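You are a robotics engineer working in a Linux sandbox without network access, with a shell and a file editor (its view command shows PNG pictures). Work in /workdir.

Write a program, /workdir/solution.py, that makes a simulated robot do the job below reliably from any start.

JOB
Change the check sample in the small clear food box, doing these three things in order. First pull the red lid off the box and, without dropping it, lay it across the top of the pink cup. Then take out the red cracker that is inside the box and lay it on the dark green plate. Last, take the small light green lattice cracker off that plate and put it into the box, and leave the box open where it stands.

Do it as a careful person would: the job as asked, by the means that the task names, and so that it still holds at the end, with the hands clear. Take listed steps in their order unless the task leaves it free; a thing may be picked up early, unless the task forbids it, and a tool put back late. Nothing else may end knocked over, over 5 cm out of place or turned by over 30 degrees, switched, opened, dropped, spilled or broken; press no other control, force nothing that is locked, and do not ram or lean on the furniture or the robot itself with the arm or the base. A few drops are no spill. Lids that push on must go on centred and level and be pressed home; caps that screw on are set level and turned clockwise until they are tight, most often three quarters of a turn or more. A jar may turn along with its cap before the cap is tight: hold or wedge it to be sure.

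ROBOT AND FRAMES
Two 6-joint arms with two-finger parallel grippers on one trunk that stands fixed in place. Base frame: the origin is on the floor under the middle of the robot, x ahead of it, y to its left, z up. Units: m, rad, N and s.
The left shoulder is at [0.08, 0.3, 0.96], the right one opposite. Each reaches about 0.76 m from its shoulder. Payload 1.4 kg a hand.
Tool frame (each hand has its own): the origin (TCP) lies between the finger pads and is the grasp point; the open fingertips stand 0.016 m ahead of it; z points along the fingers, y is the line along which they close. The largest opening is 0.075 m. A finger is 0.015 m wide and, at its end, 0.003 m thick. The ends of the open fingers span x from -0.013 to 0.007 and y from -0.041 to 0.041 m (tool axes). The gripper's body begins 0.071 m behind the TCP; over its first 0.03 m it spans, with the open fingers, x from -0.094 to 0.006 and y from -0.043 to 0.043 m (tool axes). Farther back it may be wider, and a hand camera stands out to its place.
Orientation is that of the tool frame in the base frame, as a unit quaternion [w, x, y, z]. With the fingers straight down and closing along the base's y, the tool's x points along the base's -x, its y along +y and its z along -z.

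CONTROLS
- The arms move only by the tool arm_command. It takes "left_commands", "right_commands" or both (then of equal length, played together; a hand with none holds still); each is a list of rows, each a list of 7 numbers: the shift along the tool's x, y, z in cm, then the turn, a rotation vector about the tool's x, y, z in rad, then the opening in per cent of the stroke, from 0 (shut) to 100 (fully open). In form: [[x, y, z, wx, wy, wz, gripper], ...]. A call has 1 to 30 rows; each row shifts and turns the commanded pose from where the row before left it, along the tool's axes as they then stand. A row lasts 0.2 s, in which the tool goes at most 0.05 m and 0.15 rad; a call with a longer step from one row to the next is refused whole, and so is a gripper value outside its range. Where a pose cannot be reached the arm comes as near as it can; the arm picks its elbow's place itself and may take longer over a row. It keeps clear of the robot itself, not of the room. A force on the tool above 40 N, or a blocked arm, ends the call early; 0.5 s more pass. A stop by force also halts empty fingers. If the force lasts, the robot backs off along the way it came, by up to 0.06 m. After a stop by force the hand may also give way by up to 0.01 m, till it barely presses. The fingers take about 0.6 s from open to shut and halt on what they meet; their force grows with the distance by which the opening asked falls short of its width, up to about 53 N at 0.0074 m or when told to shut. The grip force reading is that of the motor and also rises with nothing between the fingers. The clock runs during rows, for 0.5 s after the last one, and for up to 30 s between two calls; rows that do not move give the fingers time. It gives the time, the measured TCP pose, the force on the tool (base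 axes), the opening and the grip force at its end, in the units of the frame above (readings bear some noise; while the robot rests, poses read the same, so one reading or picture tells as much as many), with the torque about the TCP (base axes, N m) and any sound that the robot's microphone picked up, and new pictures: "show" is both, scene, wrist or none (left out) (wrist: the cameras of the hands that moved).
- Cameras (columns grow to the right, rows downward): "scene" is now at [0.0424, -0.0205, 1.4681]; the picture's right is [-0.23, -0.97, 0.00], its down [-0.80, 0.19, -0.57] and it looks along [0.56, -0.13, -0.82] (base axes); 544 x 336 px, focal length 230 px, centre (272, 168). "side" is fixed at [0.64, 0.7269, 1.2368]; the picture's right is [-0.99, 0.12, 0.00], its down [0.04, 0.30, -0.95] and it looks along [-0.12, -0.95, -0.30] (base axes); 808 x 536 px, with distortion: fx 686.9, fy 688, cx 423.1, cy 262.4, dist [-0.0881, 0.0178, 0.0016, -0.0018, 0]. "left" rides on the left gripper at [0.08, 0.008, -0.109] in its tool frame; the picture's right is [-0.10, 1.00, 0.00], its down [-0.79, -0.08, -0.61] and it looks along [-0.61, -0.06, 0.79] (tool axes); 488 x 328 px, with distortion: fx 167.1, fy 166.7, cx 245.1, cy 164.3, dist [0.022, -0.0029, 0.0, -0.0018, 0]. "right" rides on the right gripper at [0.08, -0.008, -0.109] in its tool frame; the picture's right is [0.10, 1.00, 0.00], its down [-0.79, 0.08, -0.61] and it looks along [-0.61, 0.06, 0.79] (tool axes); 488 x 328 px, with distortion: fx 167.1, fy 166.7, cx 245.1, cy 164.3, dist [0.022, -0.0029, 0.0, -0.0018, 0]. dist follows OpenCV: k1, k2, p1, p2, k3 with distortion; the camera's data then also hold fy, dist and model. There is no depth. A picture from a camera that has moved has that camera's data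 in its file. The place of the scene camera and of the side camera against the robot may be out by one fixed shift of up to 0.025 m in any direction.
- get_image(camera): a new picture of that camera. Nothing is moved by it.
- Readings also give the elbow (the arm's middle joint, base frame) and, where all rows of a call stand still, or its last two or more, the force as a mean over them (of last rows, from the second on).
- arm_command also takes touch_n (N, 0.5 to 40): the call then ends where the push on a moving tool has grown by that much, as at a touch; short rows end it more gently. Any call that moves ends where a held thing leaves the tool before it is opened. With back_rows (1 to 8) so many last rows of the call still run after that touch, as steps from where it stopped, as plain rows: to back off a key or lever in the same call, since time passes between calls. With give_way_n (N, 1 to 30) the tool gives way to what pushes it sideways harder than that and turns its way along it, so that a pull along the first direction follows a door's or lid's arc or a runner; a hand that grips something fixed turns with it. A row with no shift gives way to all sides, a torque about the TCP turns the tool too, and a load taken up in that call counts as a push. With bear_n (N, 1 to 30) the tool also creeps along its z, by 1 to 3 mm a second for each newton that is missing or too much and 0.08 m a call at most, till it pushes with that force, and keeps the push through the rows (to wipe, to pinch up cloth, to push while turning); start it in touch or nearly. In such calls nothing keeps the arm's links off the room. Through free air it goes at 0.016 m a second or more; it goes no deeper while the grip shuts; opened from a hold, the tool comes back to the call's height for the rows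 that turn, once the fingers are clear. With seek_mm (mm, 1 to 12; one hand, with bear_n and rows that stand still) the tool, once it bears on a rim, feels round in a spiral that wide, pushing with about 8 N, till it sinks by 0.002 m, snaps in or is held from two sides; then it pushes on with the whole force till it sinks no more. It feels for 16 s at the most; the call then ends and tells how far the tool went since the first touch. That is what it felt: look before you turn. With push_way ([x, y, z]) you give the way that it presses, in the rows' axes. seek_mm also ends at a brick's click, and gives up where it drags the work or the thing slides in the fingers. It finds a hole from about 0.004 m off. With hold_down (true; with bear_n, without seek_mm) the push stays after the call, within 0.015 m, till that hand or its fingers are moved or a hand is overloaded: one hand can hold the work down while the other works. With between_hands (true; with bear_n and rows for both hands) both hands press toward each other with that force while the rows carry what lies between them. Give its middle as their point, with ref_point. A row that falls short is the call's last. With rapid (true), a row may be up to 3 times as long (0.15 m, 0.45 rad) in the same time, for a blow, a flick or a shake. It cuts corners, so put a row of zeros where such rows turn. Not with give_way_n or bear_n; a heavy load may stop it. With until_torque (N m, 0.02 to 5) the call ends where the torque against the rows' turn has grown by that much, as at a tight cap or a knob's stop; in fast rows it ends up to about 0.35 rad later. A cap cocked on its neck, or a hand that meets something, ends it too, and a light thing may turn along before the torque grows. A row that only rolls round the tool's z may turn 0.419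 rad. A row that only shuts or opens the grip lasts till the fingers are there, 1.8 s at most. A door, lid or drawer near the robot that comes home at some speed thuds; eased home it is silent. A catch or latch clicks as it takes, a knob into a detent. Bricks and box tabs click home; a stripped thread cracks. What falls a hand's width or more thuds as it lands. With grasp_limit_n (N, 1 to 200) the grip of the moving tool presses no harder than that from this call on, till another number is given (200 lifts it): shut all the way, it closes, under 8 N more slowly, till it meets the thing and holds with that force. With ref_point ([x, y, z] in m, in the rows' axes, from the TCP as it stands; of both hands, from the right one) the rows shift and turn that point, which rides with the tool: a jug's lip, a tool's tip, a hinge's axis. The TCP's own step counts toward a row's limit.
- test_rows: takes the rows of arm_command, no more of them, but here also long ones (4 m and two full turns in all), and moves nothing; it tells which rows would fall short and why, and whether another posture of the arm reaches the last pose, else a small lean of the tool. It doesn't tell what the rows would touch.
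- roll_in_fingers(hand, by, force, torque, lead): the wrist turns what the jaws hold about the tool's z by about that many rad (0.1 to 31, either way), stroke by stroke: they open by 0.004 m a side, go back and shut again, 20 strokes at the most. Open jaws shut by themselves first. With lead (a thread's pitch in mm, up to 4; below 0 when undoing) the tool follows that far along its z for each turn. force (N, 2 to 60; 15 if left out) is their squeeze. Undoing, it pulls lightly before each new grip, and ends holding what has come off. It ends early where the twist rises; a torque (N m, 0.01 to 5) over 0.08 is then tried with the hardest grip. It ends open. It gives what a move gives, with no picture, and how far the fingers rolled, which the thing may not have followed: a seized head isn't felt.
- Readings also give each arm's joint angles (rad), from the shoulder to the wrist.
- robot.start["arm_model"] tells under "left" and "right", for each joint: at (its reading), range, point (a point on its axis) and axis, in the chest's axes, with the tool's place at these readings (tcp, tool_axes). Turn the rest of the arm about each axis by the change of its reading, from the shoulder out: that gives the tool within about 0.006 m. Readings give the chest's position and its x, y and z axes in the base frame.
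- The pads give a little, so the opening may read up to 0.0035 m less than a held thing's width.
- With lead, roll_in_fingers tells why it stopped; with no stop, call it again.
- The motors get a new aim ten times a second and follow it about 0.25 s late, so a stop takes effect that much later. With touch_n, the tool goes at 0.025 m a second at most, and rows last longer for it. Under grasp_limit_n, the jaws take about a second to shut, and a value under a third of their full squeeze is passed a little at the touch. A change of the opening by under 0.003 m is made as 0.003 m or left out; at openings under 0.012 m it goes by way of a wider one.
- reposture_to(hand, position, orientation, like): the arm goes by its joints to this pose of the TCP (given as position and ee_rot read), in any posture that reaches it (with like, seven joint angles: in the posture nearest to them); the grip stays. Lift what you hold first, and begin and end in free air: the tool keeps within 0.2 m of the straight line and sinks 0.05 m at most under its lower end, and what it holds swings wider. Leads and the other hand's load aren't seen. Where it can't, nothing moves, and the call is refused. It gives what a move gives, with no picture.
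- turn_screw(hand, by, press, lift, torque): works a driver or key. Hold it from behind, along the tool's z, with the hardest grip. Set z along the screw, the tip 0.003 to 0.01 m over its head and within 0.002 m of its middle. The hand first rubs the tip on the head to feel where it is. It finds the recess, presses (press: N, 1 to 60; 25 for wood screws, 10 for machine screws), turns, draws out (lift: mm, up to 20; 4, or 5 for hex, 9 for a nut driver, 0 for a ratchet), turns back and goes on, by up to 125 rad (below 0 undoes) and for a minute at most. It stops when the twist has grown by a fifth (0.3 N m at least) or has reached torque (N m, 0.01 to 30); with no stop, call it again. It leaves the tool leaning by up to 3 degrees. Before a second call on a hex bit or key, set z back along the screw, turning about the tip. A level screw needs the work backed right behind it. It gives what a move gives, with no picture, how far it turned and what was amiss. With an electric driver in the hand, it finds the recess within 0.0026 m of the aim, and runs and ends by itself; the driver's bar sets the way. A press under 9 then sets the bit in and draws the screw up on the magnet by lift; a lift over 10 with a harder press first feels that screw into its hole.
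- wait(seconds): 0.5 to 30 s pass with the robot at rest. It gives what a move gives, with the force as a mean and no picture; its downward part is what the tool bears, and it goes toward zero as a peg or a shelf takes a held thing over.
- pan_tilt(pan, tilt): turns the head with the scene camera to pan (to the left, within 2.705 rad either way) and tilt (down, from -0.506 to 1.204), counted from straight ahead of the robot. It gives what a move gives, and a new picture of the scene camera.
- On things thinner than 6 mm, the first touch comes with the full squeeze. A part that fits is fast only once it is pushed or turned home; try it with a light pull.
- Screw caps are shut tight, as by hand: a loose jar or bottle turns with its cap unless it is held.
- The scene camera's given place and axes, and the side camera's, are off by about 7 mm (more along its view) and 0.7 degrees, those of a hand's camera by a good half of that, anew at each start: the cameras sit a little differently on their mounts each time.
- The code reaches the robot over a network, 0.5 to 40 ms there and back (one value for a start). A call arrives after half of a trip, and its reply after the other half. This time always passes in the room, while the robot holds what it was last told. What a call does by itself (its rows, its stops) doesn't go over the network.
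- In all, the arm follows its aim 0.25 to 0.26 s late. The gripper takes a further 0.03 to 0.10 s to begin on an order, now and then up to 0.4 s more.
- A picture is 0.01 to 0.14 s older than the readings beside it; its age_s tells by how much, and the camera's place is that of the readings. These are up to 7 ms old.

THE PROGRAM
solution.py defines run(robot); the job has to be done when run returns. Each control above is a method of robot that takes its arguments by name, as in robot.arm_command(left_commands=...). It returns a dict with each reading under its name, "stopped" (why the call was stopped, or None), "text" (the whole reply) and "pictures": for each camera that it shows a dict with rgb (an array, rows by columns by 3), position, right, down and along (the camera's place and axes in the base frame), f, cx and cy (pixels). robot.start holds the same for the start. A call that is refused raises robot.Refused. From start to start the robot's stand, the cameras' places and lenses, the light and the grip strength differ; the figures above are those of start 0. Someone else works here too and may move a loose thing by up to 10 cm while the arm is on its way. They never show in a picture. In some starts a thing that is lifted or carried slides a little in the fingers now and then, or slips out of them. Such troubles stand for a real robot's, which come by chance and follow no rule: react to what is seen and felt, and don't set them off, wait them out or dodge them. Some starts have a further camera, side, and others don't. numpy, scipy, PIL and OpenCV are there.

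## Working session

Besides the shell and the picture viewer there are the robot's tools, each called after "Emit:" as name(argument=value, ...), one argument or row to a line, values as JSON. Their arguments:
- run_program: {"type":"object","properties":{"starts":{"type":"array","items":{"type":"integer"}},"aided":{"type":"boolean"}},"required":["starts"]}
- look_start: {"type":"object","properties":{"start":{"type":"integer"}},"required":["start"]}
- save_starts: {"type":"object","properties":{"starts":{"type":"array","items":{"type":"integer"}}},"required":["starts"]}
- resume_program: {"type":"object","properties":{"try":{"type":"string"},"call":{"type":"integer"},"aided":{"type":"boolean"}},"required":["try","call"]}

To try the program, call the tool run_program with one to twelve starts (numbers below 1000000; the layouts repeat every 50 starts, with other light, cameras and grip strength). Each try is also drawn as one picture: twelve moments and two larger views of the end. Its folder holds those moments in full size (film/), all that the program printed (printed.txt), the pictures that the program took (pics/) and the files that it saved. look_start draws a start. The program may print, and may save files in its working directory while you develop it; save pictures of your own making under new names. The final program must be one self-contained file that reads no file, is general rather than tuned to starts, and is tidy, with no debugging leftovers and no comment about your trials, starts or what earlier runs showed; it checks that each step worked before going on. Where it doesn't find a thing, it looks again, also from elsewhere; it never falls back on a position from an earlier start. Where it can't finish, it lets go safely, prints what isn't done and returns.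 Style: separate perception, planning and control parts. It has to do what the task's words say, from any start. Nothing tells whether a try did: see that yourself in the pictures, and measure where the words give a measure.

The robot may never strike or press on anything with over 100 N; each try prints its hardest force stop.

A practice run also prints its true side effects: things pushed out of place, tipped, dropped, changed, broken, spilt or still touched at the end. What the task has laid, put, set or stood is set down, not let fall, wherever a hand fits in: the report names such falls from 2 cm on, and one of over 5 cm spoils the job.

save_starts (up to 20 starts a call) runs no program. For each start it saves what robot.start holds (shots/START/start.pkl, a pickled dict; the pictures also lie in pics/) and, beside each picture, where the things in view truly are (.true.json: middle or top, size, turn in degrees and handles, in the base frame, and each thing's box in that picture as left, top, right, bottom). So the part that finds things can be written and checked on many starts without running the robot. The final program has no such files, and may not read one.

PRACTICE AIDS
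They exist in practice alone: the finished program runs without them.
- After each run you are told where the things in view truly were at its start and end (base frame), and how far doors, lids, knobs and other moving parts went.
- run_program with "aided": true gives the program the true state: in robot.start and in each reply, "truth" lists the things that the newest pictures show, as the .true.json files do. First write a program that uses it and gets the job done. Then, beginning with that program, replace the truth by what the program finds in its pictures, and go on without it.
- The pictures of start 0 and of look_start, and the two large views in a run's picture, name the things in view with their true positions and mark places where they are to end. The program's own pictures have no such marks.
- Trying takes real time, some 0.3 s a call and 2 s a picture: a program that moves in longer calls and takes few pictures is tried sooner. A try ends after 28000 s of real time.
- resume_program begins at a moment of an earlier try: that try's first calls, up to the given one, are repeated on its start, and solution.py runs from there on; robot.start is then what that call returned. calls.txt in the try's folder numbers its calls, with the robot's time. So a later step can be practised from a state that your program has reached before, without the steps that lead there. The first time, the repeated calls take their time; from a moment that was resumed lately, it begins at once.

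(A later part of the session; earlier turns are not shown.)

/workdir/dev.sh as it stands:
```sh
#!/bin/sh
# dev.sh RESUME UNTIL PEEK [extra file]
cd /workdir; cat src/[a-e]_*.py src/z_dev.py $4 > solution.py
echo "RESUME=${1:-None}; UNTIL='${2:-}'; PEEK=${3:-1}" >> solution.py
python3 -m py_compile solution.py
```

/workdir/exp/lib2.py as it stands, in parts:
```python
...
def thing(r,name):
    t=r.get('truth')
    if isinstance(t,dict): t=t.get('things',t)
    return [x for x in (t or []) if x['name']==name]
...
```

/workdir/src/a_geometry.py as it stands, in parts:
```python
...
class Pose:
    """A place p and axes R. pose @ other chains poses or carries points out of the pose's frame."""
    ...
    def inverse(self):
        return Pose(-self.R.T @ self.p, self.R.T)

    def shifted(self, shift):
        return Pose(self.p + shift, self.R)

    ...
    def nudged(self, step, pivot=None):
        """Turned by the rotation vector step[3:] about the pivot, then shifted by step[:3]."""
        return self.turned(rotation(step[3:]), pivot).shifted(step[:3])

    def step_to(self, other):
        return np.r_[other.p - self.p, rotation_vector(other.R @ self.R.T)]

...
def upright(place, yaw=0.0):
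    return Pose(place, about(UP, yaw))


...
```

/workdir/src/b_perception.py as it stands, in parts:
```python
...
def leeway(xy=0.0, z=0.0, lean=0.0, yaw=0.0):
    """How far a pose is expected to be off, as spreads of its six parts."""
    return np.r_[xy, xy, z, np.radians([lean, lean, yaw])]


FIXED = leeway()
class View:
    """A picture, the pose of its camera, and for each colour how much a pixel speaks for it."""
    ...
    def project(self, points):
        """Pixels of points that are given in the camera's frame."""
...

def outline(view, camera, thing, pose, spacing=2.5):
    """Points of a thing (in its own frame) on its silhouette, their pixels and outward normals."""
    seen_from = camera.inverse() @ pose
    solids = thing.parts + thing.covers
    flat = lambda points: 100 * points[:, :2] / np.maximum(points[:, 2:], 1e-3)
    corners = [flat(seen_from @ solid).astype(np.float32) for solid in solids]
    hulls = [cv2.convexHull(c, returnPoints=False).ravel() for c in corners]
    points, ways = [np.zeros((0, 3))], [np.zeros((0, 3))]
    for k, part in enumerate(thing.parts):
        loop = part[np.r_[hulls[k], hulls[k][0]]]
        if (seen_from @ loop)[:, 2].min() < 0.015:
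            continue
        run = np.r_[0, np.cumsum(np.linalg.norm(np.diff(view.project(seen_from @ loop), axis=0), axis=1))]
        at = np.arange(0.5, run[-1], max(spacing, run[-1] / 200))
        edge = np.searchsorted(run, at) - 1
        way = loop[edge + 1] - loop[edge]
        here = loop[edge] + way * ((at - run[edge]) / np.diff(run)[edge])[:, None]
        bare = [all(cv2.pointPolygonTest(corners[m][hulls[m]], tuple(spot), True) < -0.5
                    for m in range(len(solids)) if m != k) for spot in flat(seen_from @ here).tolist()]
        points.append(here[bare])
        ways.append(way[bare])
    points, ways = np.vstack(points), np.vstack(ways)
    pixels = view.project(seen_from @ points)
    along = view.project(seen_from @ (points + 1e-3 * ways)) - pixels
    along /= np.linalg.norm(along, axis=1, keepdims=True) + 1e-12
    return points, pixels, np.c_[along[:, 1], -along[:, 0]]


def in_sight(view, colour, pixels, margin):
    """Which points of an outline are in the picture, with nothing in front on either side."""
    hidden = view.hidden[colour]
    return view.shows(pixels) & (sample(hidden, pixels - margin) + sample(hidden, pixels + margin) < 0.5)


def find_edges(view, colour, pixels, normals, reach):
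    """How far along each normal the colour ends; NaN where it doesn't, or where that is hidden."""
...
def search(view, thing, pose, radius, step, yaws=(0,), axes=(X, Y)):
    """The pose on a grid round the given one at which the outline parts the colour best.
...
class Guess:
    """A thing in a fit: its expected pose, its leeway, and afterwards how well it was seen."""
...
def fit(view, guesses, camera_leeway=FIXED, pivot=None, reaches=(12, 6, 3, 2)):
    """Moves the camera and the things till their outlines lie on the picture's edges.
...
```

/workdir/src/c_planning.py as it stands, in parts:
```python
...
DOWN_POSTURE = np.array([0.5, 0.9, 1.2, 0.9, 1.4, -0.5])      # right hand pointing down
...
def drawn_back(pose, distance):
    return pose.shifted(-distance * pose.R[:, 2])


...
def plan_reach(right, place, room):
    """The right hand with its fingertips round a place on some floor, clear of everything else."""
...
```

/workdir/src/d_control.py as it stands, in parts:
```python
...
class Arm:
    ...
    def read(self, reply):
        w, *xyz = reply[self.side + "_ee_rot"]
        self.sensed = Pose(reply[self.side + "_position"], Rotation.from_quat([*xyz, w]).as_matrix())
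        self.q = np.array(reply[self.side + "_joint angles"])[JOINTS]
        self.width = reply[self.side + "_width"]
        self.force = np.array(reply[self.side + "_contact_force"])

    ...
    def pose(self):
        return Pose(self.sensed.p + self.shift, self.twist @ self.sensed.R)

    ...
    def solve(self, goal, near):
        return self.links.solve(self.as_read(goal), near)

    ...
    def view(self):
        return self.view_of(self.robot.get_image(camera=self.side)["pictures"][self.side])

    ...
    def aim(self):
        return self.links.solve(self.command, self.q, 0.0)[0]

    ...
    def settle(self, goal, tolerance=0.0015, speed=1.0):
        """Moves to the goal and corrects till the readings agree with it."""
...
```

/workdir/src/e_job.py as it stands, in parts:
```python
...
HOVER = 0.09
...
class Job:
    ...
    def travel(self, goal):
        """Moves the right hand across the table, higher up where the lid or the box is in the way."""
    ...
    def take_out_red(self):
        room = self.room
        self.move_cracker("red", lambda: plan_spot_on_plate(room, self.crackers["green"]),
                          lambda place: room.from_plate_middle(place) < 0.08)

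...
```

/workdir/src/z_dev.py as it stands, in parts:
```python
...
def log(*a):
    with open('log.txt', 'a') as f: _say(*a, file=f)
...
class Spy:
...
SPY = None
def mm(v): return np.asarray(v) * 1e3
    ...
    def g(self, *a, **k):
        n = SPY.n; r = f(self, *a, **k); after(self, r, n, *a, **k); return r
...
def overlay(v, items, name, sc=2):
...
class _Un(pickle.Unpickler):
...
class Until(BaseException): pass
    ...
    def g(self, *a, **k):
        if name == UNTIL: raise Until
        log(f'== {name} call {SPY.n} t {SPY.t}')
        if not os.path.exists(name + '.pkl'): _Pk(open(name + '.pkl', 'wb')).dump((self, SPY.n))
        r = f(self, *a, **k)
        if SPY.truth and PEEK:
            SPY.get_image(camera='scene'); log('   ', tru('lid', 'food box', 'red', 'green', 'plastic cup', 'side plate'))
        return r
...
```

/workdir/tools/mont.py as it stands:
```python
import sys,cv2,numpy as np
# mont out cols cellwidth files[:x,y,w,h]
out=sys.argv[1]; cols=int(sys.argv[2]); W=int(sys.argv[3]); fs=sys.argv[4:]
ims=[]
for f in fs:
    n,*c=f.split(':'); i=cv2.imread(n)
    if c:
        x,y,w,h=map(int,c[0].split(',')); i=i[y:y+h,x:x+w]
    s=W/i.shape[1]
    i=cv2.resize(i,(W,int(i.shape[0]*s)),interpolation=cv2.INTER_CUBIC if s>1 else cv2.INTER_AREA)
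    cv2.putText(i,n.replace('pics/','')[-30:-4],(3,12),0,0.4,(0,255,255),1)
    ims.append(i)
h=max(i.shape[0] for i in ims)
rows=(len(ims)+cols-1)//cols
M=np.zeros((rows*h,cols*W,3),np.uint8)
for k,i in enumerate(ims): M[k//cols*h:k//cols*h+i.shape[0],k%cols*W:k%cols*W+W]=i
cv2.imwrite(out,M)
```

```bash
cd /workdir && df -h . | tail -1; ls runs/049_start2/pics | grep png | sed -n '34,44p' | tr '\n' ' '; cat > tools/job.py <<'E'
import glob,json,time
for f in sorted(glob.glob('/workdir/src/[a-z]_*.py')): exec(open(f).read())
print=_say; log=lambda *a: None
def load(f):
    c=json.load(open(f[:-4]+'.json')); c['rgb']=cv2.imread(f)[:,:,::-1].copy(); return c
def unp(f): return _Un(open(f,'rb')).load()
def draw(v,items,sc=2):
    overlay(v,items,'/tmp/_o.png',sc); return cv2.imread('/tmp/_o.png')
E
cat > /tmp/c4.py <<'E'
exec(open('/workdir/tools/job.py').read())
j,n=unp('runs/049_start2/take_out_red.pkl'); r=j.room; a=j.right
pic=load(sorted(glob.glob('runs/049_start2/pics/*right.png'))[int(__import__('sys').argv[1])])
v=View(pic); 
mount=Pose([0.08,-0.008,-0.109],np.array([[0.10,1,0],[-0.79,0.08,-0.61],[-0.61,0.06,0.79]]).T); u,_,w=np.linalg.svd(mount.R); mount.R=u@w
a.sensed=v.pose@mount.inverse(); v.pose=a.pose@mount.shifted(a.mount_shift); print(a.pose.p,a.mount_shift,a.mount_support)
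T=[r.lid,r.box,r.plate,r.cup]; ims=[draw(v,[(t,t.pose) for t in T])]
print('near',search(v,r.box,r.box.pose,0.032,0.008,(-8,0,8))[1],search(v,r.lid,r.lid.pose,0.032,0.008,(-8,0,8))[1], r.box.pose.p, r.box.pose.yaw)
gs=[Guess(t,FIXED) for t in T]; st=fit(v,gs,leeway(xy=0.02,z=0.02,lean=5,yaw=5),a.pose.p,(30,20,12,8,6,3,2)); print(mm(st[:3]),np.degrees(st[3:]),[g.support for g in gs])
ims.append(draw(v,[(t,t.pose) for t in T])); cv2.imwrite('view/a.png',np.hstack(ims))
E
ls runs/049_start2/pics/*right.png | cat -n | sed -n '22,30p'
```

```text
/dev/vda        252G  2.3G   79G   3% /
098_right.png 105_right.png 111_right.png 117_right.png 123_right.png 124_scene.png 128_right.png 129_scene.png 131_right.png 134_right.png 143_right.png     22	runs/049_start2/pics/098_right.png
    23	runs/049_start2/pics/105_right.png
    24	runs/049_start2/pics/111_right.png
    25	runs/049_start2/pics/117_right.png
    26	runs/049_start2/pics/123_right.png
    27	runs/049_start2/pics/128_right.png
    28	runs/049_start2/pics/131_right.png
    29	runs/049_start2/pics/134_right.png
    30	runs/049_start2/pics/143_right.png
```

```bash
cd /workdir && python3 /tmp/c4.py 27
```

```text
[0.5 0.  0.9] [-0.  0. -0.] 0.95
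near 0.29824477749615286 0.03398217594870103 [0.5 0.1 0.8] -6.7388002278849175
[-29.1 -28.2   7.3] [-4.1  5.3  0.5] [0.013513513513513514, 0.2809917355371901, 0.0, 0.0]
```

View /workdir/view/a.png

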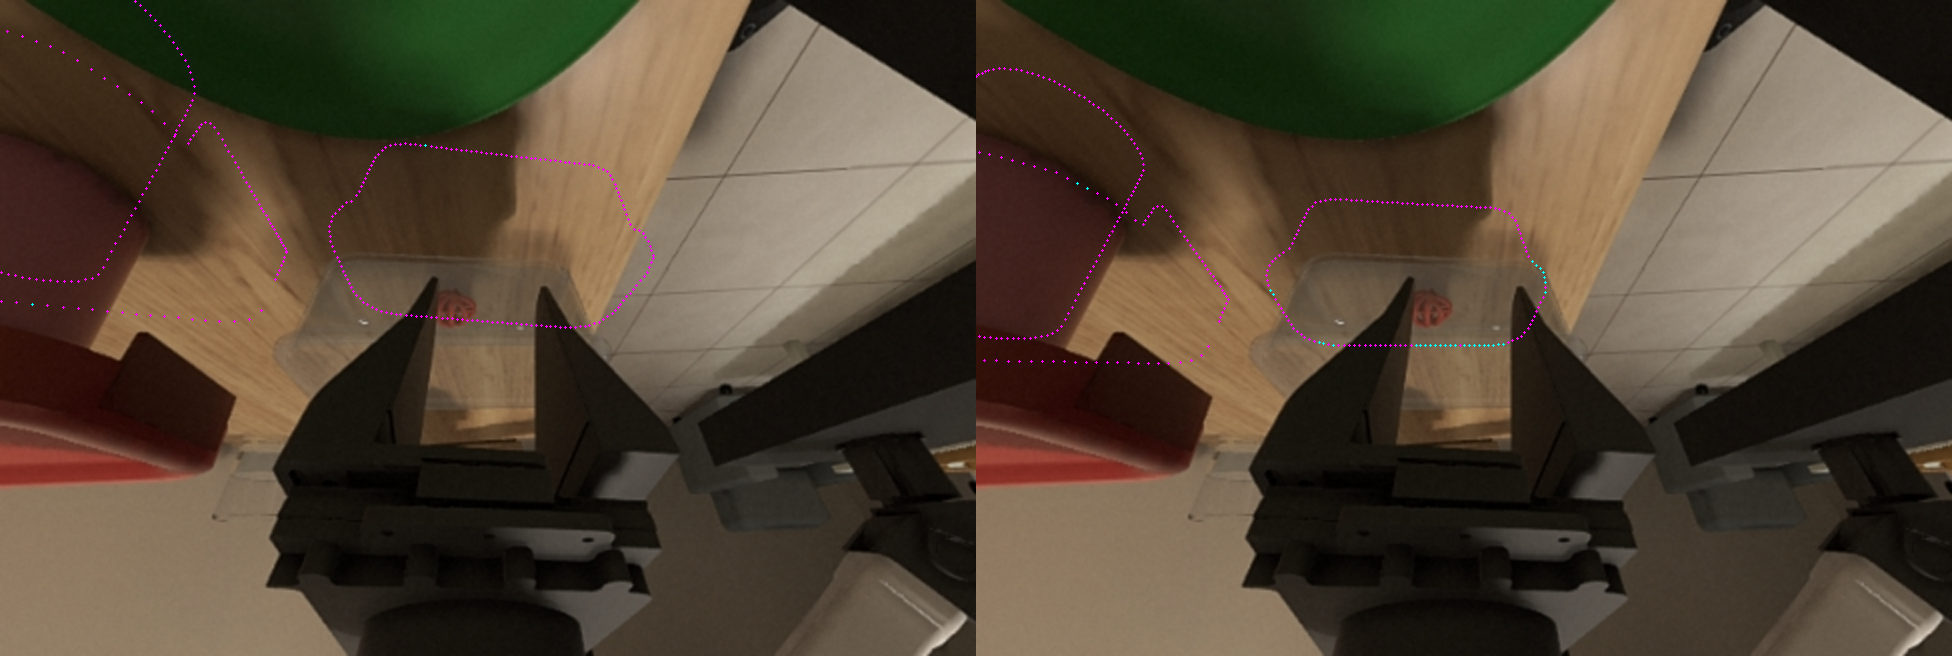

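```bash
cd /workdir && cat runs/049_start2/pics/131_right.json; echo; cat runs/049_start2/pics/128_right.json; echo; cat runs/049_start2/pics/134_right.json; echo; cat >> /tmp/c4.py <<'E'
np.set_printoptions(precision=3)
for d in (0.03,0.05,0.07):
    v=View(pic); v.pose=(a.pose@mount.shifted(a.mount_shift)).shifted([0,-d,0])
    gs=[Guess(t,FIXED) for t in T[:2]]; st=fit(v,gs,leeway(xy=0.03,z=0.03,lean=8,yaw=8),a.pose.p-[0,d,0],(30,20,12,8,6,3,2)); print(d,mm(st[:3]-[0,d,0]),np.degrees(st[3:]),[round(g.support,2) for g in gs])
    if d==0.05: cv2.imwrite('view/a.png',draw(v,[(t,t.pose) for t in T]))
E
python3 /tmp/c4.py 27
```

```text
{"position": [0.4844, -0.0792, 0.9678], "right": [-0.9927, 0.1141, -0.0394], "down": [0.0087, 0.3935, 0.9193], "along": [0.1204, 0.9123, -0.3916], "f": 167.1, "cx": 245.1, "cy": 164.3, "fy": 166.7, "dist": [0.022, -0.0029, 0.0, -0.0018, 0], "model": "radial", "age_s": 0.039}
{"position": [0.4053, -0.2351, 1.041], "right": [-0.8147, 0.5785, 0.0416], "down": [0.2737, 0.3202, 0.9069], "along": [0.5113, 0.7503, -0.4191], "f": 167.1, "cx": 245.1, "cy": 164.3, "fy": 166.7, "dist": [0.022, -0.0029, 0.0, -0.0018, 0], "model": "radial", "age_s": 0.034}
{"position": [0.483, -0.0565, 0.9145], "right": [-0.9887, 0.1337, -0.0685], "down": [0.0005, 0.4595, 0.8881], "along": [0.1502, 0.8781, -0.4543], "f": 167.1, "cx": 245.1, "cy": 164.3, "fy": 166.7, "dist": [0.022, -0.0029, 0.0, -0.0018, 0], "model": "radial", "age_s": 0.033}
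[0.5 0.  0.9] [-0.  0. -0.] 0.95
near 0.29824477749615286 0.03398217594870103 [0.5 0.1 0.8] -6.7388002278849175
[-29.1 -28.2   7.3] [-4.1  5.3  0.5] [0.013513513513513514, 0.2809917355371901, 0.0, 0.0]
0.03 [ -22.936 -110.169  114.761] [-16.409   6.174   2.523] [0.05, 0.51]
0.05 [   0.306 -129.432   84.351] [-8.592  5.953  4.791] [0.03, 0.65]
0.07 [  27.927 -134.316   28.949] [3.042 3.307 7.174] [0.05, 0.43]
```

```bash
cd /workdir && cat > /tmp/c5.py <<'E'
exec(open('/tmp/c4.py').read().split("T=[r.lid")[0])
T=[r.lid,r.box,r.cup]; base=v.pose; res=[]
for dy in (-0.09,-0.06,-0.03,0,0.03):
  for dz in (-0.06,-0.03,0):
    for rx in (-18,-9,0,9):
        v.pose=base.nudged(np.r_[0,dy,dz,np.radians(rx),0,0])
        gs=[Guess(t,FIXED) for t in T]; fit(v,gs,leeway(xy=0.05,z=0.05,lean=10,yaw=10),v.pose.p,(20,10,6,3,2)); res.append((sum(g.support for g in gs),v.pose,[round(g.support,2) for g in gs]))
res.sort(key=lambda x:-x[0])
for s,p,g in res[:4]: st=base.step_to(p); print(g,mm(st[:3]),np.degrees(st[3:]))
v.pose=res[0][1]; cv2.imwrite('view/a.png',np.hstack([draw(v,[(t,t.pose) for t in T]),cv2.resize(cv2.imread('runs/049_start2/pics/134_right.png'),None,fx=2,fy=2)]))
E
python3 /tmp/c5.py 27
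```

```text
[0.5 0.  0.9] [-0.  0. -0.] 0.95
[0.5, 0.38, 0.04] [-28.9  23.3 -90.2] [ -1.6  -4.6 -10.1]
[0.28, 0.64, 0.0] [-10.4 -27.4 -34.2] [-4.1  6.3  2.2]
[0.23, 0.54, 0.06] [-69.9 -12.7 -50.2] [ -2.9  -5.3 -11.9]
[0.14, 0.59, 0.07] [-69.  -15.9 -64.5] [  1.3  -4.3 -11.3]
```

View /workdir/view/a.png

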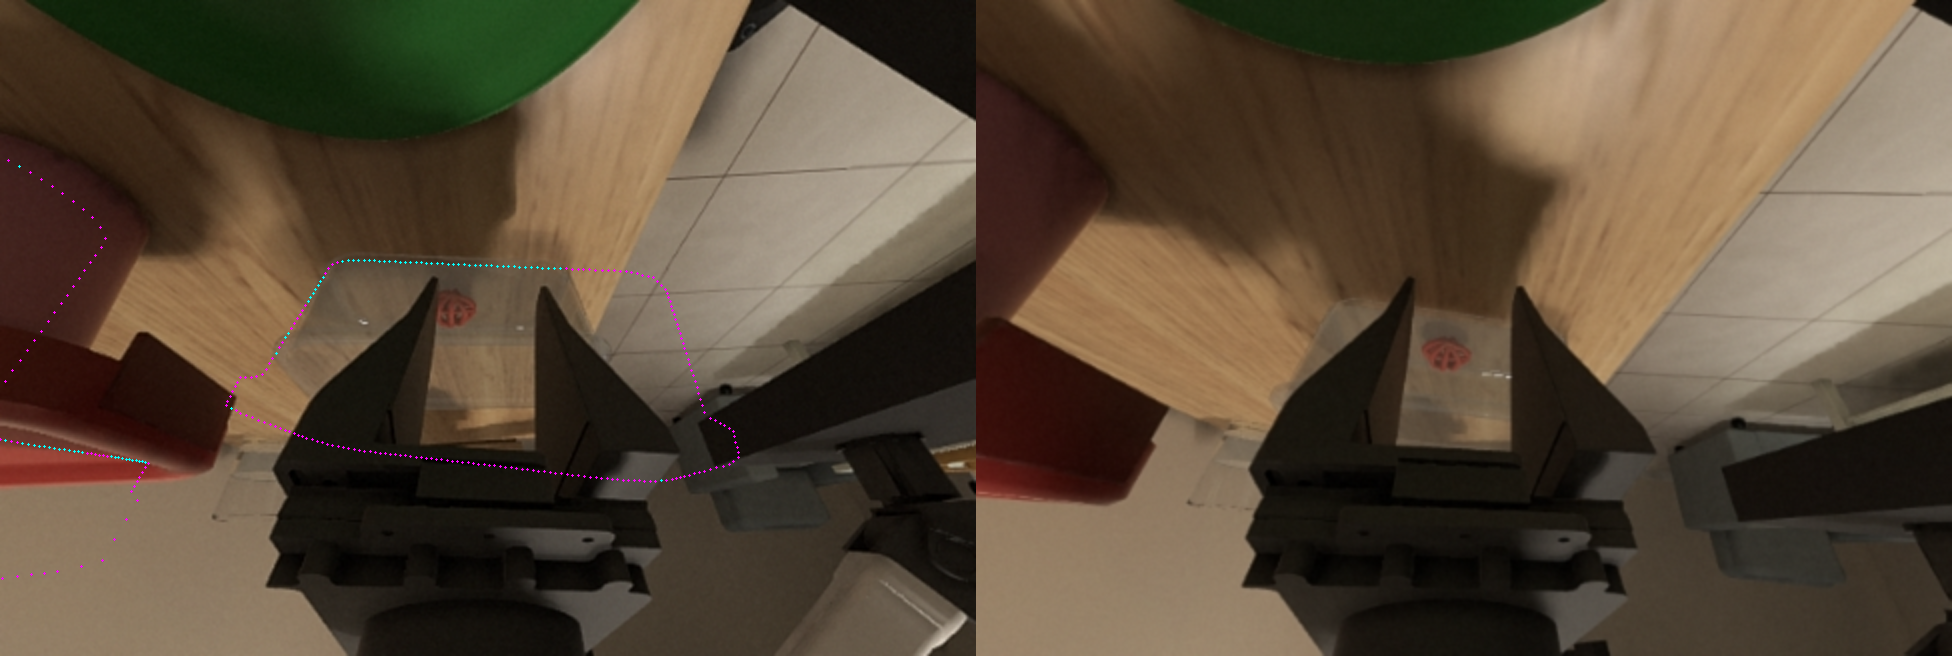

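```bash
cd /workdir && ls runs/049_start2/film; grep -v "^\[.*\] \(settle\|jaws\)" runs/049_start2/log.txt | head -32 | cut -c1-170; python3 tools/mont.py view/a.png 2 800 runs/049_start2/film/04_*.png runs/049_start2/film/05_*.png runs/049_start2/film/06_*.png runs/049_start2/pics/129_scene.png
```

```text
00_0s.png
01_23s.png
02_40s.png
03_52s.png
04_70s.png
05_91s.png
06_109s.png
07_127s.png
08_167s.png
09_211s.png
10_247s.png
11_300s.png
== find_things call 0 t 0.0
[4] look r err [  9.5  30.4 -13.3] [-9.9  0.2  2.3] seen clp lid [498.9 106.6 850.7] y-1.0 t0.0 tip [-82.   19.2 120.1] cup [657.9  23.3] lid*[500  80 859] y0 t0
    lid*[500  80 859] y0 t0 food box*[500  80 830] y0 t0 red*[500  80 812] y-90 t0 green*[ 510 -130  814] y-90 t0 plastic cup*[660   0 850] y-90 t0 side plate*[ 510 -130 
== pinch_lid call 5 t 10.3
[8] look r err [ 0.2 11.2 -6.7] [-9.6 -0.1  2.9] seen clp lid [492.3  87.  858.7] y-0.6 t0.0 tip [-96.2 -15.4 126. ] cup [655.9   4.9] lid*[500  80 859] y0 t0
[9] look l err [-3.5  6.3 -0. ] [-0.9  3.8 -0.3] seen clp lid [492.3  87.  858.7] y-0.6 t0.0 tip [-60.9 117.1 160.8] cup [655.9   4.9] lid*[500  80 859] y0 t0
[14] look r err [-0.  10.9 -6.7] [-9.5 -0.   2.9] seen clp lid [491.8  87.  858.7] y-0.6 t0.0 tip [-96.1 -15.6 126. ] cup [657.4   4.7] lid*[500  80 859] y0 t0
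      sight [4.  0.4 0.5] tip [-24.8  81.4  77.2]
[15] look l err [ 0.6  6.8 -4.1] [-0.9  3.8 -0.3] seen clp lid [491.8  87.  858.7] y-0.6 t0.0 tip [-24.7  81.5  72.6] cup [657.4   4.7] lid*[500  80 859] y0 t0
[16] look r err [ 0.  10.7 -6.6] [-9.4  0.   2.9] seen clp lid [491.7  86.9 858.7] y-0.6 t0.0 tip [-95.8 -15.7 126.1] cup [658.    4.7] lid*[500  80 859] y0 t0
      sight [3.1 1.6 1. ] tip [-21.4  83.2  73.6]
[18] look r err [-0.5 10.8 -6.5] [-9.4  0.1  2.9] seen clp lid [491.1  87.  858.7] y-0.6 t0.0 tip [-95.8 -15.7 126.2] cup [660.2   4.5] lid*[500  80 859] y0 t0
      sight [-1.9 -0.3  0.4] tip [-31.1  62.3  60.3]
[19] look l err [ 2.   8.2 -4. ] [-0.9  3.8 -0.3] seen clp lid [491.1  87.  858.7] y-0.6 t0.0 tip [-30.9  62.4  59. ] cup [660.2   4.5] lid*[500  80 859] y0 t0
[20] look r err [-1.1 10.9 -6.5] [-9.4  0.   2.9] seen clp lid [490.8  87.1 858.7] y-0.5 t0.0 tip [-96.1 -15.7 126.2] cup [661.9   4.3] lid*[500  80 859] y0 t0
      sight [-0.   0.2  0.4] tip [-30.6  62.6  59.4]
[25] look r err [-1.2 10.8 -5.8] [-9.4  0.2  2.9] seen clp lid [491.   87.  858.7] y-0.2 t0.0 tip [-96.5 -15.1 126.8] cup [662.5   4.4] lid*[500  80 859] y0 t0
[29] look r err [-1.6 10.9 -4.7] [-9.3  0.2  2.9] seen clp lid [491.5  87.  858.7] y0.1 t0.0 tip [-97.5 -14.5 127.9] cup [663.    4.5] lid*[500  80 859] y0 t0
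[32] look r err [-1.7 11.5 -4.6] [-9.3  0.2  2.9] seen clp lid [491.8  85.1 858.7] y1.3 t0.0 tip [-98.1 -10.  128. ] cup [662.6   5. ] lid*[500  77 859] y1 t0
[36] look r err [-1.7 11.6 -3.5] [-9.1  0.3  2.9] seen clp lid [489.1  81.2 891.6] y-10.8 t4.4 tip [-94.3 -25.4  89.9] cup [663.6   5. ] lid*[498  74 889] y-10 t2
[38] look r err [-1.5 11.6 -2.6] [-9.   0.3  2.9] seen clp lid [492.5  87.  891.3] y-10.6 t1.1 tip [-94.8 -31.8  95.6] cup [662.3   5.1] lid*[501  80 887] y-10 t1
    lid*[501  80 887] y-10 t1 food box*[501  80 858] y-10 t1 red*[502  79 840] y-100 t1 green*[ 510 -130  814] y-90 t0 plastic cup*[660   0 850] y-90 t0 side plate*[ 510 
== clasp_box call 39 t 40.8
[41] look r err [ 1.   9.7 -4.3] [-9.2 -0.2  3.3] seen lp lid [491.9  87.8 888.6] y-11.2 t1.0 tip [-96.8  -3.6  55.9] cup [662.3   5.1] lid*[501  80 887] y-10 t1
[43] look r err [-1.1 10.5 -4.9] [-9.  -0.3  3.7] seen lp lid [492.   87.7 888.4] y-11.5 t1.0 tip [-75.7   1.4   5.5] cup [662.3   5.1] lid*[501  80 887] y-10 t1
[49] look r err [-0.7 10.4 -4.8] [-8.8  0.1  3.6] seen lp lid [491.8  87.8 887.8] y-11.4 t0.9 tip [-57.6  -0.4   4.5] cup [662.3   5.1] lid*[501  80 887] y-10 t1
[51] look r err [-0.7 10.7 -5. ] [-8.9  0.7  3.4] seen lp lid [490.7  88.  887.8] y-11.0 t0.3 tip [-40.2   0.    5.5] cup [662.3   5.1] lid*[502  80 887] y-10 t1
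[53] look r err [-0.9 10.5 -5.2] [-9.   0.7  3.3] seen lp lid [490.6  88.2 887.7] y-10.9 t0.5 tip [-40.5  -0.1   5.5] cup [662.3   5.1] lid*[502  81 887] y-10 t1
    lid*[502  81 887] y-10 t1 food box*[502  81 858] y-10 t1 red*[503  80 840] y-100 t1 green*[ 510 -130  814] y-90 t0 plastic cup*[660   0 850] y-90 t0 side plate*[ 510 
== pull_lid call 54 t 52.0
   ![59] heard: pop
   ![59] stopped in row 3 (right hand): the arm was blocked; the commanded pose is now the measured one
```

View /workdir/view/a.png

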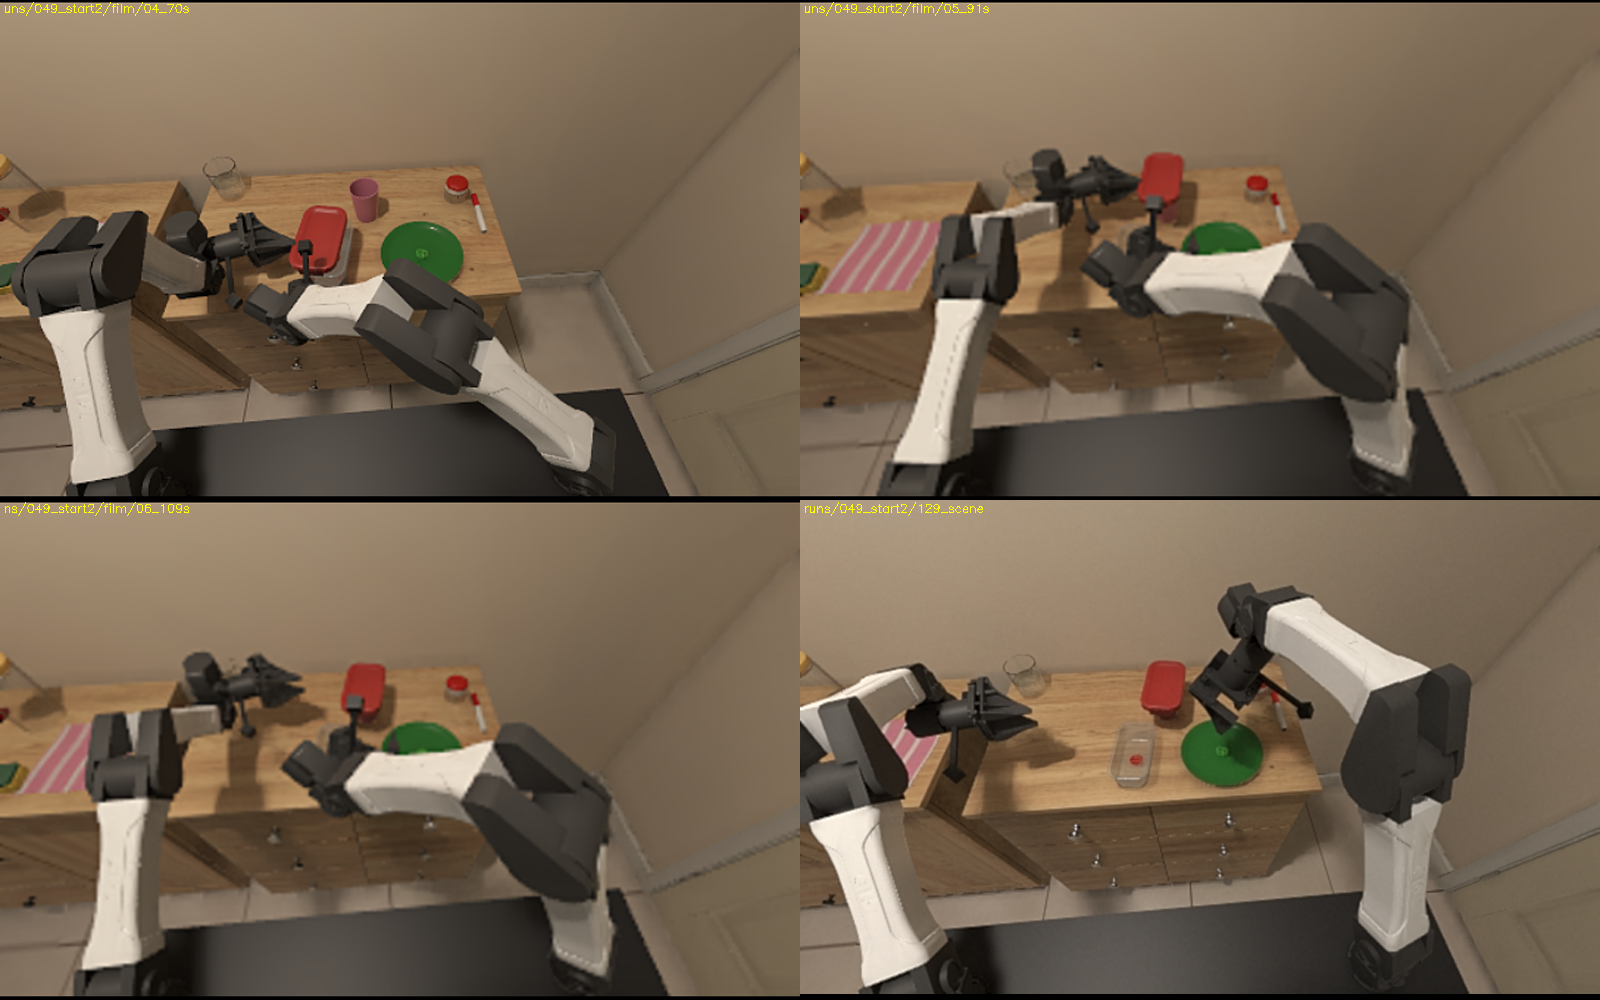

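```bash
cd /workdir && python3 - <<'E'
b=open('src/b_perception.py').read()
old=b[b.index('def outline'):b.index('def in_sight')]
new='''def outline(view, camera, thing, pose, spacing=2.5):
    """Points of a thing (in its own frame) on its silhouette, their pixels and outward normals."""
    seen_from = camera.inverse() @ pose
    flat = lambda points: (100 * points[:, :2] / points[:, 2:]).astype(np.float32)
    solids = [solid[(seen_from @ solid)[:, 2] > 0.015] for solid in thing.parts + thing.covers]
    loops = {k: solid[cv2.convexHull(flat(seen_from @ solid), returnPoints=False).ravel()]
             for k, solid in enumerate(solids) if len(solid) > 3}
    points, ways = [np.zeros((0, 3))], [np.zeros((0, 3))]
    for k in range(len(thing.parts)):
        if k not in loops:
            continue
        loop = np.vstack([loops[k], loops[k][:1]])
        corners = view.project(seen_from @ loop)
        lengths = np.linalg.norm(np.diff(np.clip(corners, -50, 650), axis=0), axis=1) + 1e-6
        if len(solids[k]) < len(thing.parts[k]):      # the edge along which it was cut off is none of its own
            depth = (seen_from @ loop)[:, 2]
            lengths[np.maximum(depth[1:], depth[:-1]) < 0.05] = 1e-6
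        run = np.r_[0, np.cumsum(lengths)]
        at = np.arange(0.5, run[-1], max(spacing, run[-1] / 200))
        edge = np.searchsorted(run, at) - 1
        way = loop[edge + 1] - loop[edge]
        here = loop[edge] + way * ((at - run[edge]) / lengths[edge])[:, None]
        others = [flat(seen_from @ other) for m, other in loops.items() if m != k]
        bare = [all(cv2.pointPolygonTest(other, tuple(spot), True) < -0.5 for other in others)
                for spot in flat(seen_from @ here).tolist()]
        points.append(here[bare])
        ways.append(way[bare])
    points, ways = np.vstack(points), np.vstack(ways)
    pixels = view.project(seen_from @ points)
    along = view.project(seen_from @ (points + 1e-3 * ways)) - pixels
    along /= np.linalg.norm(along, axis=1, keepdims=True) + 1e-12
    return points, pixels, np.c_[along[:, 1], -along[:, 0]]


'''
open('src/b_perception.py','w').write(b.replace(old,new))
E
cat > /tmp/c6.py <<'E'
exec(open('/workdir/tools/job.py').read())
j,n=unp('runs/049_start2/take_out_red.pkl'); r=j.room; a=j.right
mount=Pose([0.08,-0.008,-0.109],np.array([[0.10,1,0],[-0.79,0.08,-0.61],[-0.61,0.06,0.79]]).T); u,_,w=np.linalg.svd(mount.R); mount.R=u@w
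r.plate.pose=upright([0.51,-0.13,0.8]); r.cup.pose=upright([0.66,0,0.8]); r.lid.pose=upright([0.663,0,0.8385],-9)
ims=[]
for f,box in (('128',(501,77,-7)),('131',(501,78,-7)),('134',(512,125,-10)),('143',(512,125,-10))):
    v=View(load(f'runs/049_start2/pics/{f}_right.png')); r.box.pose=upright([box[0]/1e3,box[1]/1e3,0.8],box[2])
    sensed=v.pose@mount.inverse(); base=sensed@mount.shifted(a.mount_shift); T=[r.lid,r.box,r.plate]; res=[]
    for dy in (-0.03,0):
      for dz in (-0.045,-0.02,0):
        for rx in (-6,0):
            v.pose=base.nudged(np.r_[0,dy,dz,np.radians(rx),0,0.05],sensed.p)
            gs=[Guess(t,FIXED) for t in T]; fit(v,gs,leeway(xy=0.05,z=0.05,lean=10,yaw=10),sensed.p,(24,16,10,6,3,2)); res.append((sum(g.support for g in gs),v.pose,[round(g.support,2) for g in gs]))
    res.sort(key=lambda x:-x[0]); s,p,g=res[0]; st=sensed.step_to(p@mount.shifted(a.mount_shift).inverse()); print(f,g,'tcp',mm(sensed.p),'err',mm(st[:3]),np.degrees(st[3:]),'q',np.round(a.links.solve(sensed,DOWN_POSTURE)[0],2).tolist())
    v.pose=p; ims.append(draw(v,[(t,t.pose) for t in T]))
cv2.imwrite('view/a.png',cv2.resize(np.vstack([np.hstack(ims[:2]),np.hstack(ims[2:])]),None,fx=.8,fy=.8,interpolation=cv2.INTER_AREA))
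E
python3 /tmp/c6.py
```

```text
128 [0.79, 0.4, 1.0] tcp [ 473.7 -134.4  981.6] err [ 0.5 -1.6 -8.2] [-5.   0.2  5.6] q [0.31, 0.48, 1.23, 1.05, 1.26, -0.48]
131 [0.35, 0.24, 0.98] tcp [500.6  43.2 912. ] err [-16.8 -17.9 -68.7] [-6.8 -5.4 -2.3] q [0.61, 1.14, 0.36, 1.26, 1.22, -0.69]
134 [0.32, 0.75, 1.0] tcp [503.3  61.  850.3] err [ -5.9 -14.3 -20.3] [-6.  -1.1  5. ] q [0.65, 1.23, 0.43, 1.12, 1.31, -0.65]
143 [0.73, 0.62, 0.98] tcp [ 493.  -172.7  941.6] err [ 3.4 -2.1 -5.2] [-4.1  1.4  5.8] q [0.26, 0.6, 1.18, 1.13, 1.3, -0.94]
```

View /workdir/view/a.png

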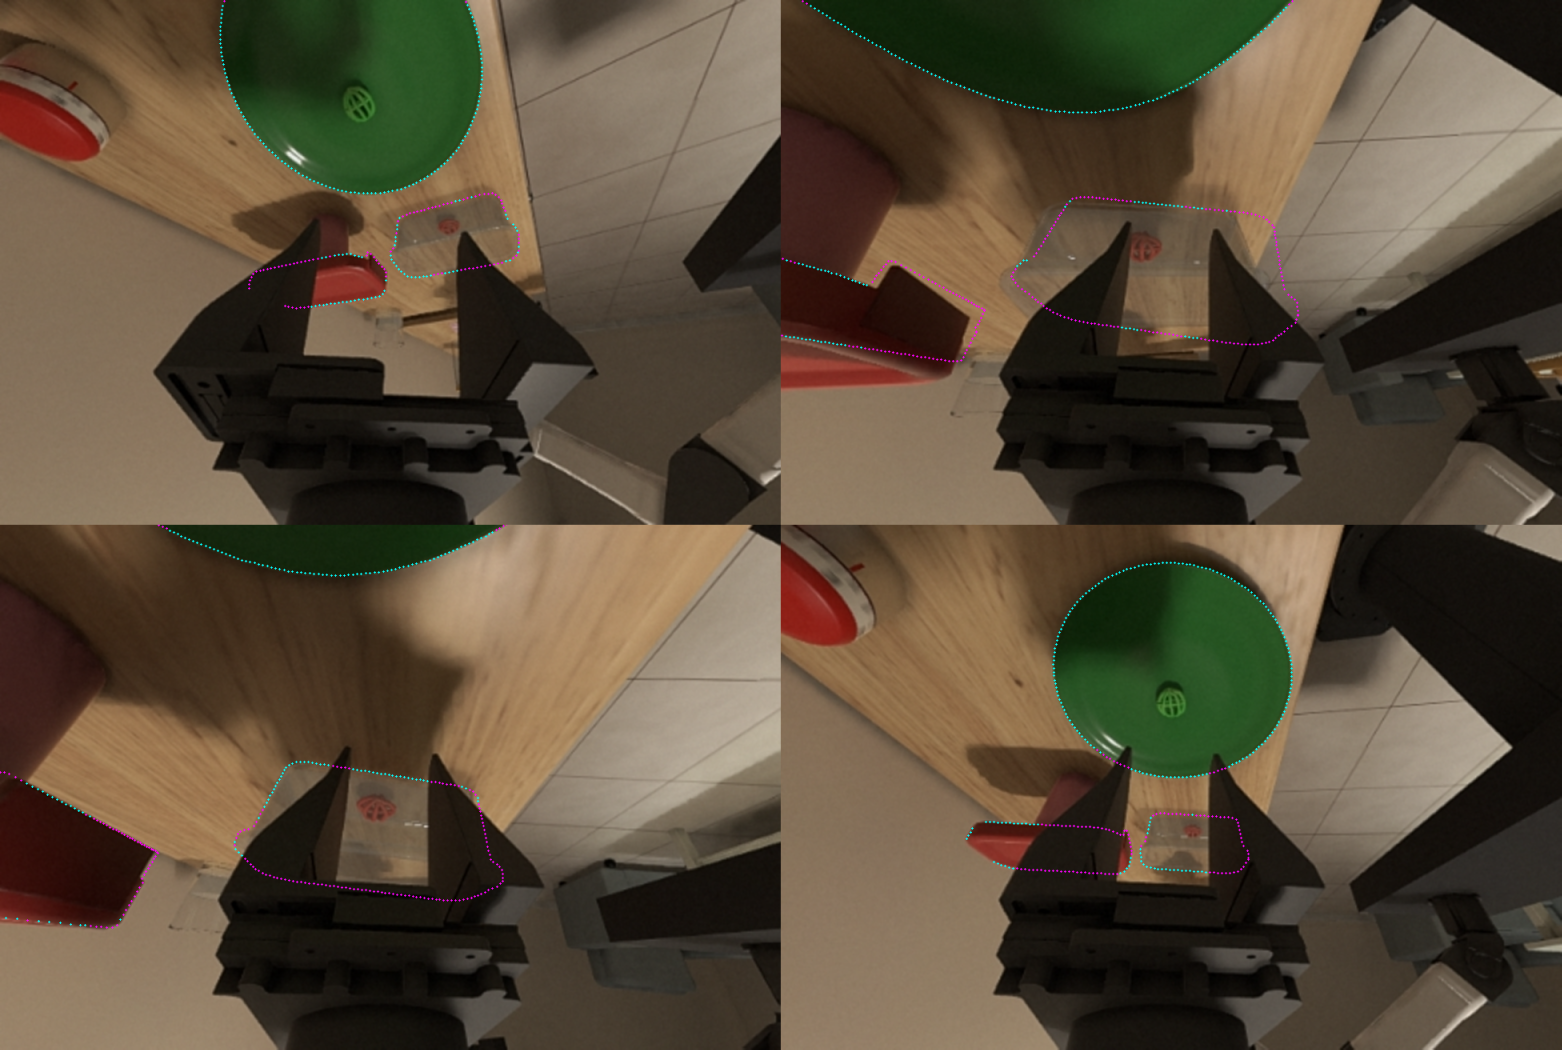

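```bash
cd /workdir && cat > exp/p6.py <<'E'

def probe(self):
    right, room = self.right, self.room
    pose = drawn_back(plan_reach(right, self.crackers['red'], room), HOVER)
    def snap(tag):
        r = SPY.wait(seconds=0.5); right.read(r); right.view(); SPY.get_image(camera='scene')
        log(tag, SPY.n, mm(right.sensed.p), np.round(right.q, 3).tolist(), np.round(right.aim(), 3).tolist(), right.force, r['right_moment'], r['right_elbow'])
    self.travel(pose); right.view(); snap('a'); SPY.wait(seconds=3); snap('b')
    for dy in (-0.02, -0.05, -0.09, -0.05, -0.02, 0):
        right.settle(pose.shifted([0, dy, 0.02]), 0.003, 0.5); snap(dy)
    raise Until
Job.take_out_red = probe
E
./dev.sh "('049_start2','take_out_red')" "" 1 exp/p6.py
```

```text
(no output)
```

Emit:
resume_program(
  try="049_start2",
  call=112,
  aided=true,
)

```text
start 2: the program ran to its end; ended at 176 s after 62 calls; force stops 2, the hardest at 40 N; side effects: none; picture: runs/050_start2/film.png
truly, at the start (base frame, m): food box middle [0.5, 0.08, 0.83], turned 0.0 degrees; cracker middle [0.5, 0.08, 0.812], turned -90.0 degrees; side plate middle [0.51, -0.13, 0.81], turned -90.0 degrees; cracker middle [0.51, -0.13, 0.814], turned -90.0 degrees; marker pen middle [0.63, -0.301, 0.808], turned -90.0 degrees; lid middle [0.5, 0.08, 0.859], turned 0.0 degrees; marker cap middle [0.682, -0.301, 0.809], turned -90.0 degrees; top left chest drawer middle [0.554, 0.244, 0.644], slid to 0.0 (shut 0.0, open 0.343); dial middle [0.71, -0.25, 0.848], turned to 0.0 degrees (shut 0.0, open 355.0); kitchen timer middle [0.71, -0.25, 0.817], turned -90.0 degrees; top right chest drawer middle [0.554, -0.144, 0.644], slid to 0.0 (shut 0.0, open 0.343); tumbler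 middle [0.78, 0.38, 0.846], turned -90.0 degrees; plastic cup middle [0.66, 0.0, 0.85], turned -90.0 degrees; dish cloth middle [0.582, 0.688, 0.801], its own corners [[0.478, 0.797, 0.801], [0.472, 0.59, 0.801], [0.681, 0.583, 0.801], [0.686, 0.79, 0.802]], 100% lying open
truly, at the end (base frame, m): food box middle [0.503, 0.083, 0.83], turned -6.0 degrees; cracker middle [0.504, 0.081, 0.812], turned -96.0 degrees; side plate middle [0.51, -0.13, 0.81], turned -90.0 degrees; cracker middle [0.51, -0.13, 0.814], turned -90.0 degrees; plastic cup middle [0.66, 0.0, 0.85], turned -90.0 degrees; lid middle [0.663, 0.0, 0.898], turned -9.0 degrees; top right chest drawer middle [0.554, -0.144, 0.644], slid to 0.0 (shut 0.0, open 0.343); top left chest drawer middle [0.554, 0.244, 0.644], slid to 0.0 (shut 0.0, open 0.343); tumbler middle [0.78, 0.38, 0.846], turned -90.0 degrees; dial middle [0.71, -0.25, 0.848], turned to 0.0 degrees (shut 0.0, open 355.0); marker pen middle [0.63, -0.301, 0.808], turned -90.0 degrees; kitchen timer middle [0.71, -0.25, 0.817], turned -90.0 degrees; marker cap middle [0.682, -0.301, 0.809], turned -90.0 degrees
truly, parts that move: top left chest drawer slides from 0 (shut) to 343 (open) mm: 0 at the start, 0 to 0 on the way, 0 at the end; dial turns from 0 (shut) to 355 (open) degrees: 0 at the start, 0 to 0 on the way, 0 at the end; top right chest drawer slides from 0 (shut) to 343 (open) mm: 0 at the start, 0 to 0 on the way, 0 at the end; middle left chest drawer slides from 0 (shut) to 343 (open) mm: 0 at the start, 0 to 0 on the way, 0 at the end
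```

```bash
cd /workdir && cat runs/050_start2/log.txt | cut -c1-260; cd runs/050_start2/pics; ls *right.png | tail -10 | tr '\n' ' '; python3 /workdir/tools/mont.py /workdir/view/a.png 3 520 $(ls *right.png | tail -9)
```

```text
   ![115] stopped in row 3 (right hand): the force on the tool passed its limit at 40 N (the readings are from after the stop); the commanded pose is now the measured one
[115] settle r n3 miss [-11.9  -6.2 -30.9] [-3.8  4.6  0. ] q [0.62, 1.15, 0.45, 1.26, 1.23, -0.69]
a 119 [489.   38.8 884.9] [0.614, 1.143, 0.45, 1.244, 1.229, -0.686] [0.616, 1.149, 0.458, 1.255, 1.23, -0.686] [8.7 6.  2.1] [-0.08, 0.05, -0.02] [0.273, -0.15, 1.0689]
b 123 [488.9  38.7 884.9] [0.614, 1.141, 0.452, 1.244, 1.229, -0.686] [0.616, 1.149, 0.458, 1.255, 1.23, -0.686] [7.8 5.7 2.2] [-0.08, 0.05, -0.01] [0.272, -0.1499, 1.0699]
[130] settle r n7 miss [ 0.1 -1.5  3.9] [ 0.2 -0.3 -0. ] q [0.58, 0.98, 0.58, 1.2, 1.22, -0.72]
-0.02 133 [497.3  21.5 934.1] [0.578, 0.981, 0.578, 1.203, 1.22, -0.716] [0.578, 1.021, 0.546, 1.23, 1.217, -0.715] [-4.6 -2.7 -2.2] [0.01, -0.03, -0.05] [0.2601, -0.1689, 1.107]
[140] settle r n7 miss [ 1.7  0.1 -1.8] [ 0.2 -0.4  0.1] q [0.53, 0.86, 0.82, 1.09, 1.2, -0.77]
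-0.05 143 [497.9  -7.5 927.9] [0.529, 0.862, 0.822, 1.098, 1.203, -0.766] [0.527, 0.897, 0.786, 1.133, 1.209, -0.768] [ 0.7 -0.2 -0.2] [0.0, 0.04, 0.0] [0.2499, -0.1891, 1.1319]
[148] settle r n5 miss [1.8 0.4 1.6] [ 0.6 -0.8  0.2] q [0.46, 0.75, 1.0, 1.04, 1.18, -0.84]
-0.09 151 [498.9 -46.8 931.2] [0.456, 0.752, 1.002, 1.044, 1.175, -0.841] [0.455, 0.792, 0.98, 1.074, 1.18, -0.845] [1.5 0.7 1.9] [-0.01, 0.0, -0.01] [0.24, -0.212, 1.1531]
[158] settle r n7 miss [-0.7  0.3 -3.3] [-0.   0.1  0.1] q [0.53, 0.87, 0.82, 1.1, 1.2, -0.76]
-0.05 161 [496.3  -6.8 926.2] [0.531, 0.866, 0.822, 1.1, 1.201, -0.764] [0.534, 0.897, 0.79, 1.133, 1.206, -0.766] [4.5 2.  0.6] [-0.03, 0.0, 0.0] [0.251, -0.188, 1.1311]
[165] settle r n4 miss [ 2.3  0.2 -0.2] [ 0.5 -0.3 -0.3] q [0.58, 0.99, 0.59, 1.18, 1.22, -0.71]
-0.02 168 [499.4  23.1 929.5] [0.578, 0.988, 0.586, 1.183, 1.216, -0.709] [0.578, 1.021, 0.581, 1.192, 1.214, -0.708] [-4.  -2.7 -0.3] [0.01, 0.01, 0.0] [0.2609, -0.1692, 1.105]
   ![171] stopped in row 3 (right hand): the force on the tool passed its limit at 40 N (the readings are from after the stop); the commanded pose is now the measured one
[171] settle r n3 miss [-14.4 -11.9 -39.3] [-4.2  4.9 -0.7] q [0.61, 1.13, 0.45, 1.29, 1.23, -0.68]
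0 174 [483.2  31.3 890.9] [0.609, 1.122, 0.461, 1.279, 1.232, -0.679] [0.61, 1.128, 0.453, 1.287, 1.233, -0.678] [9.6 5.9 0.4] [-0.08, 0.11, 0.0] [0.2711, -0.1519, 1.0739]
end call 174 t 175.7
136_right.png 139_right.png 143_right.png 154_right.png 165_right.png 173_right.png 184_right.png 191_right.png 197_right.png 
```

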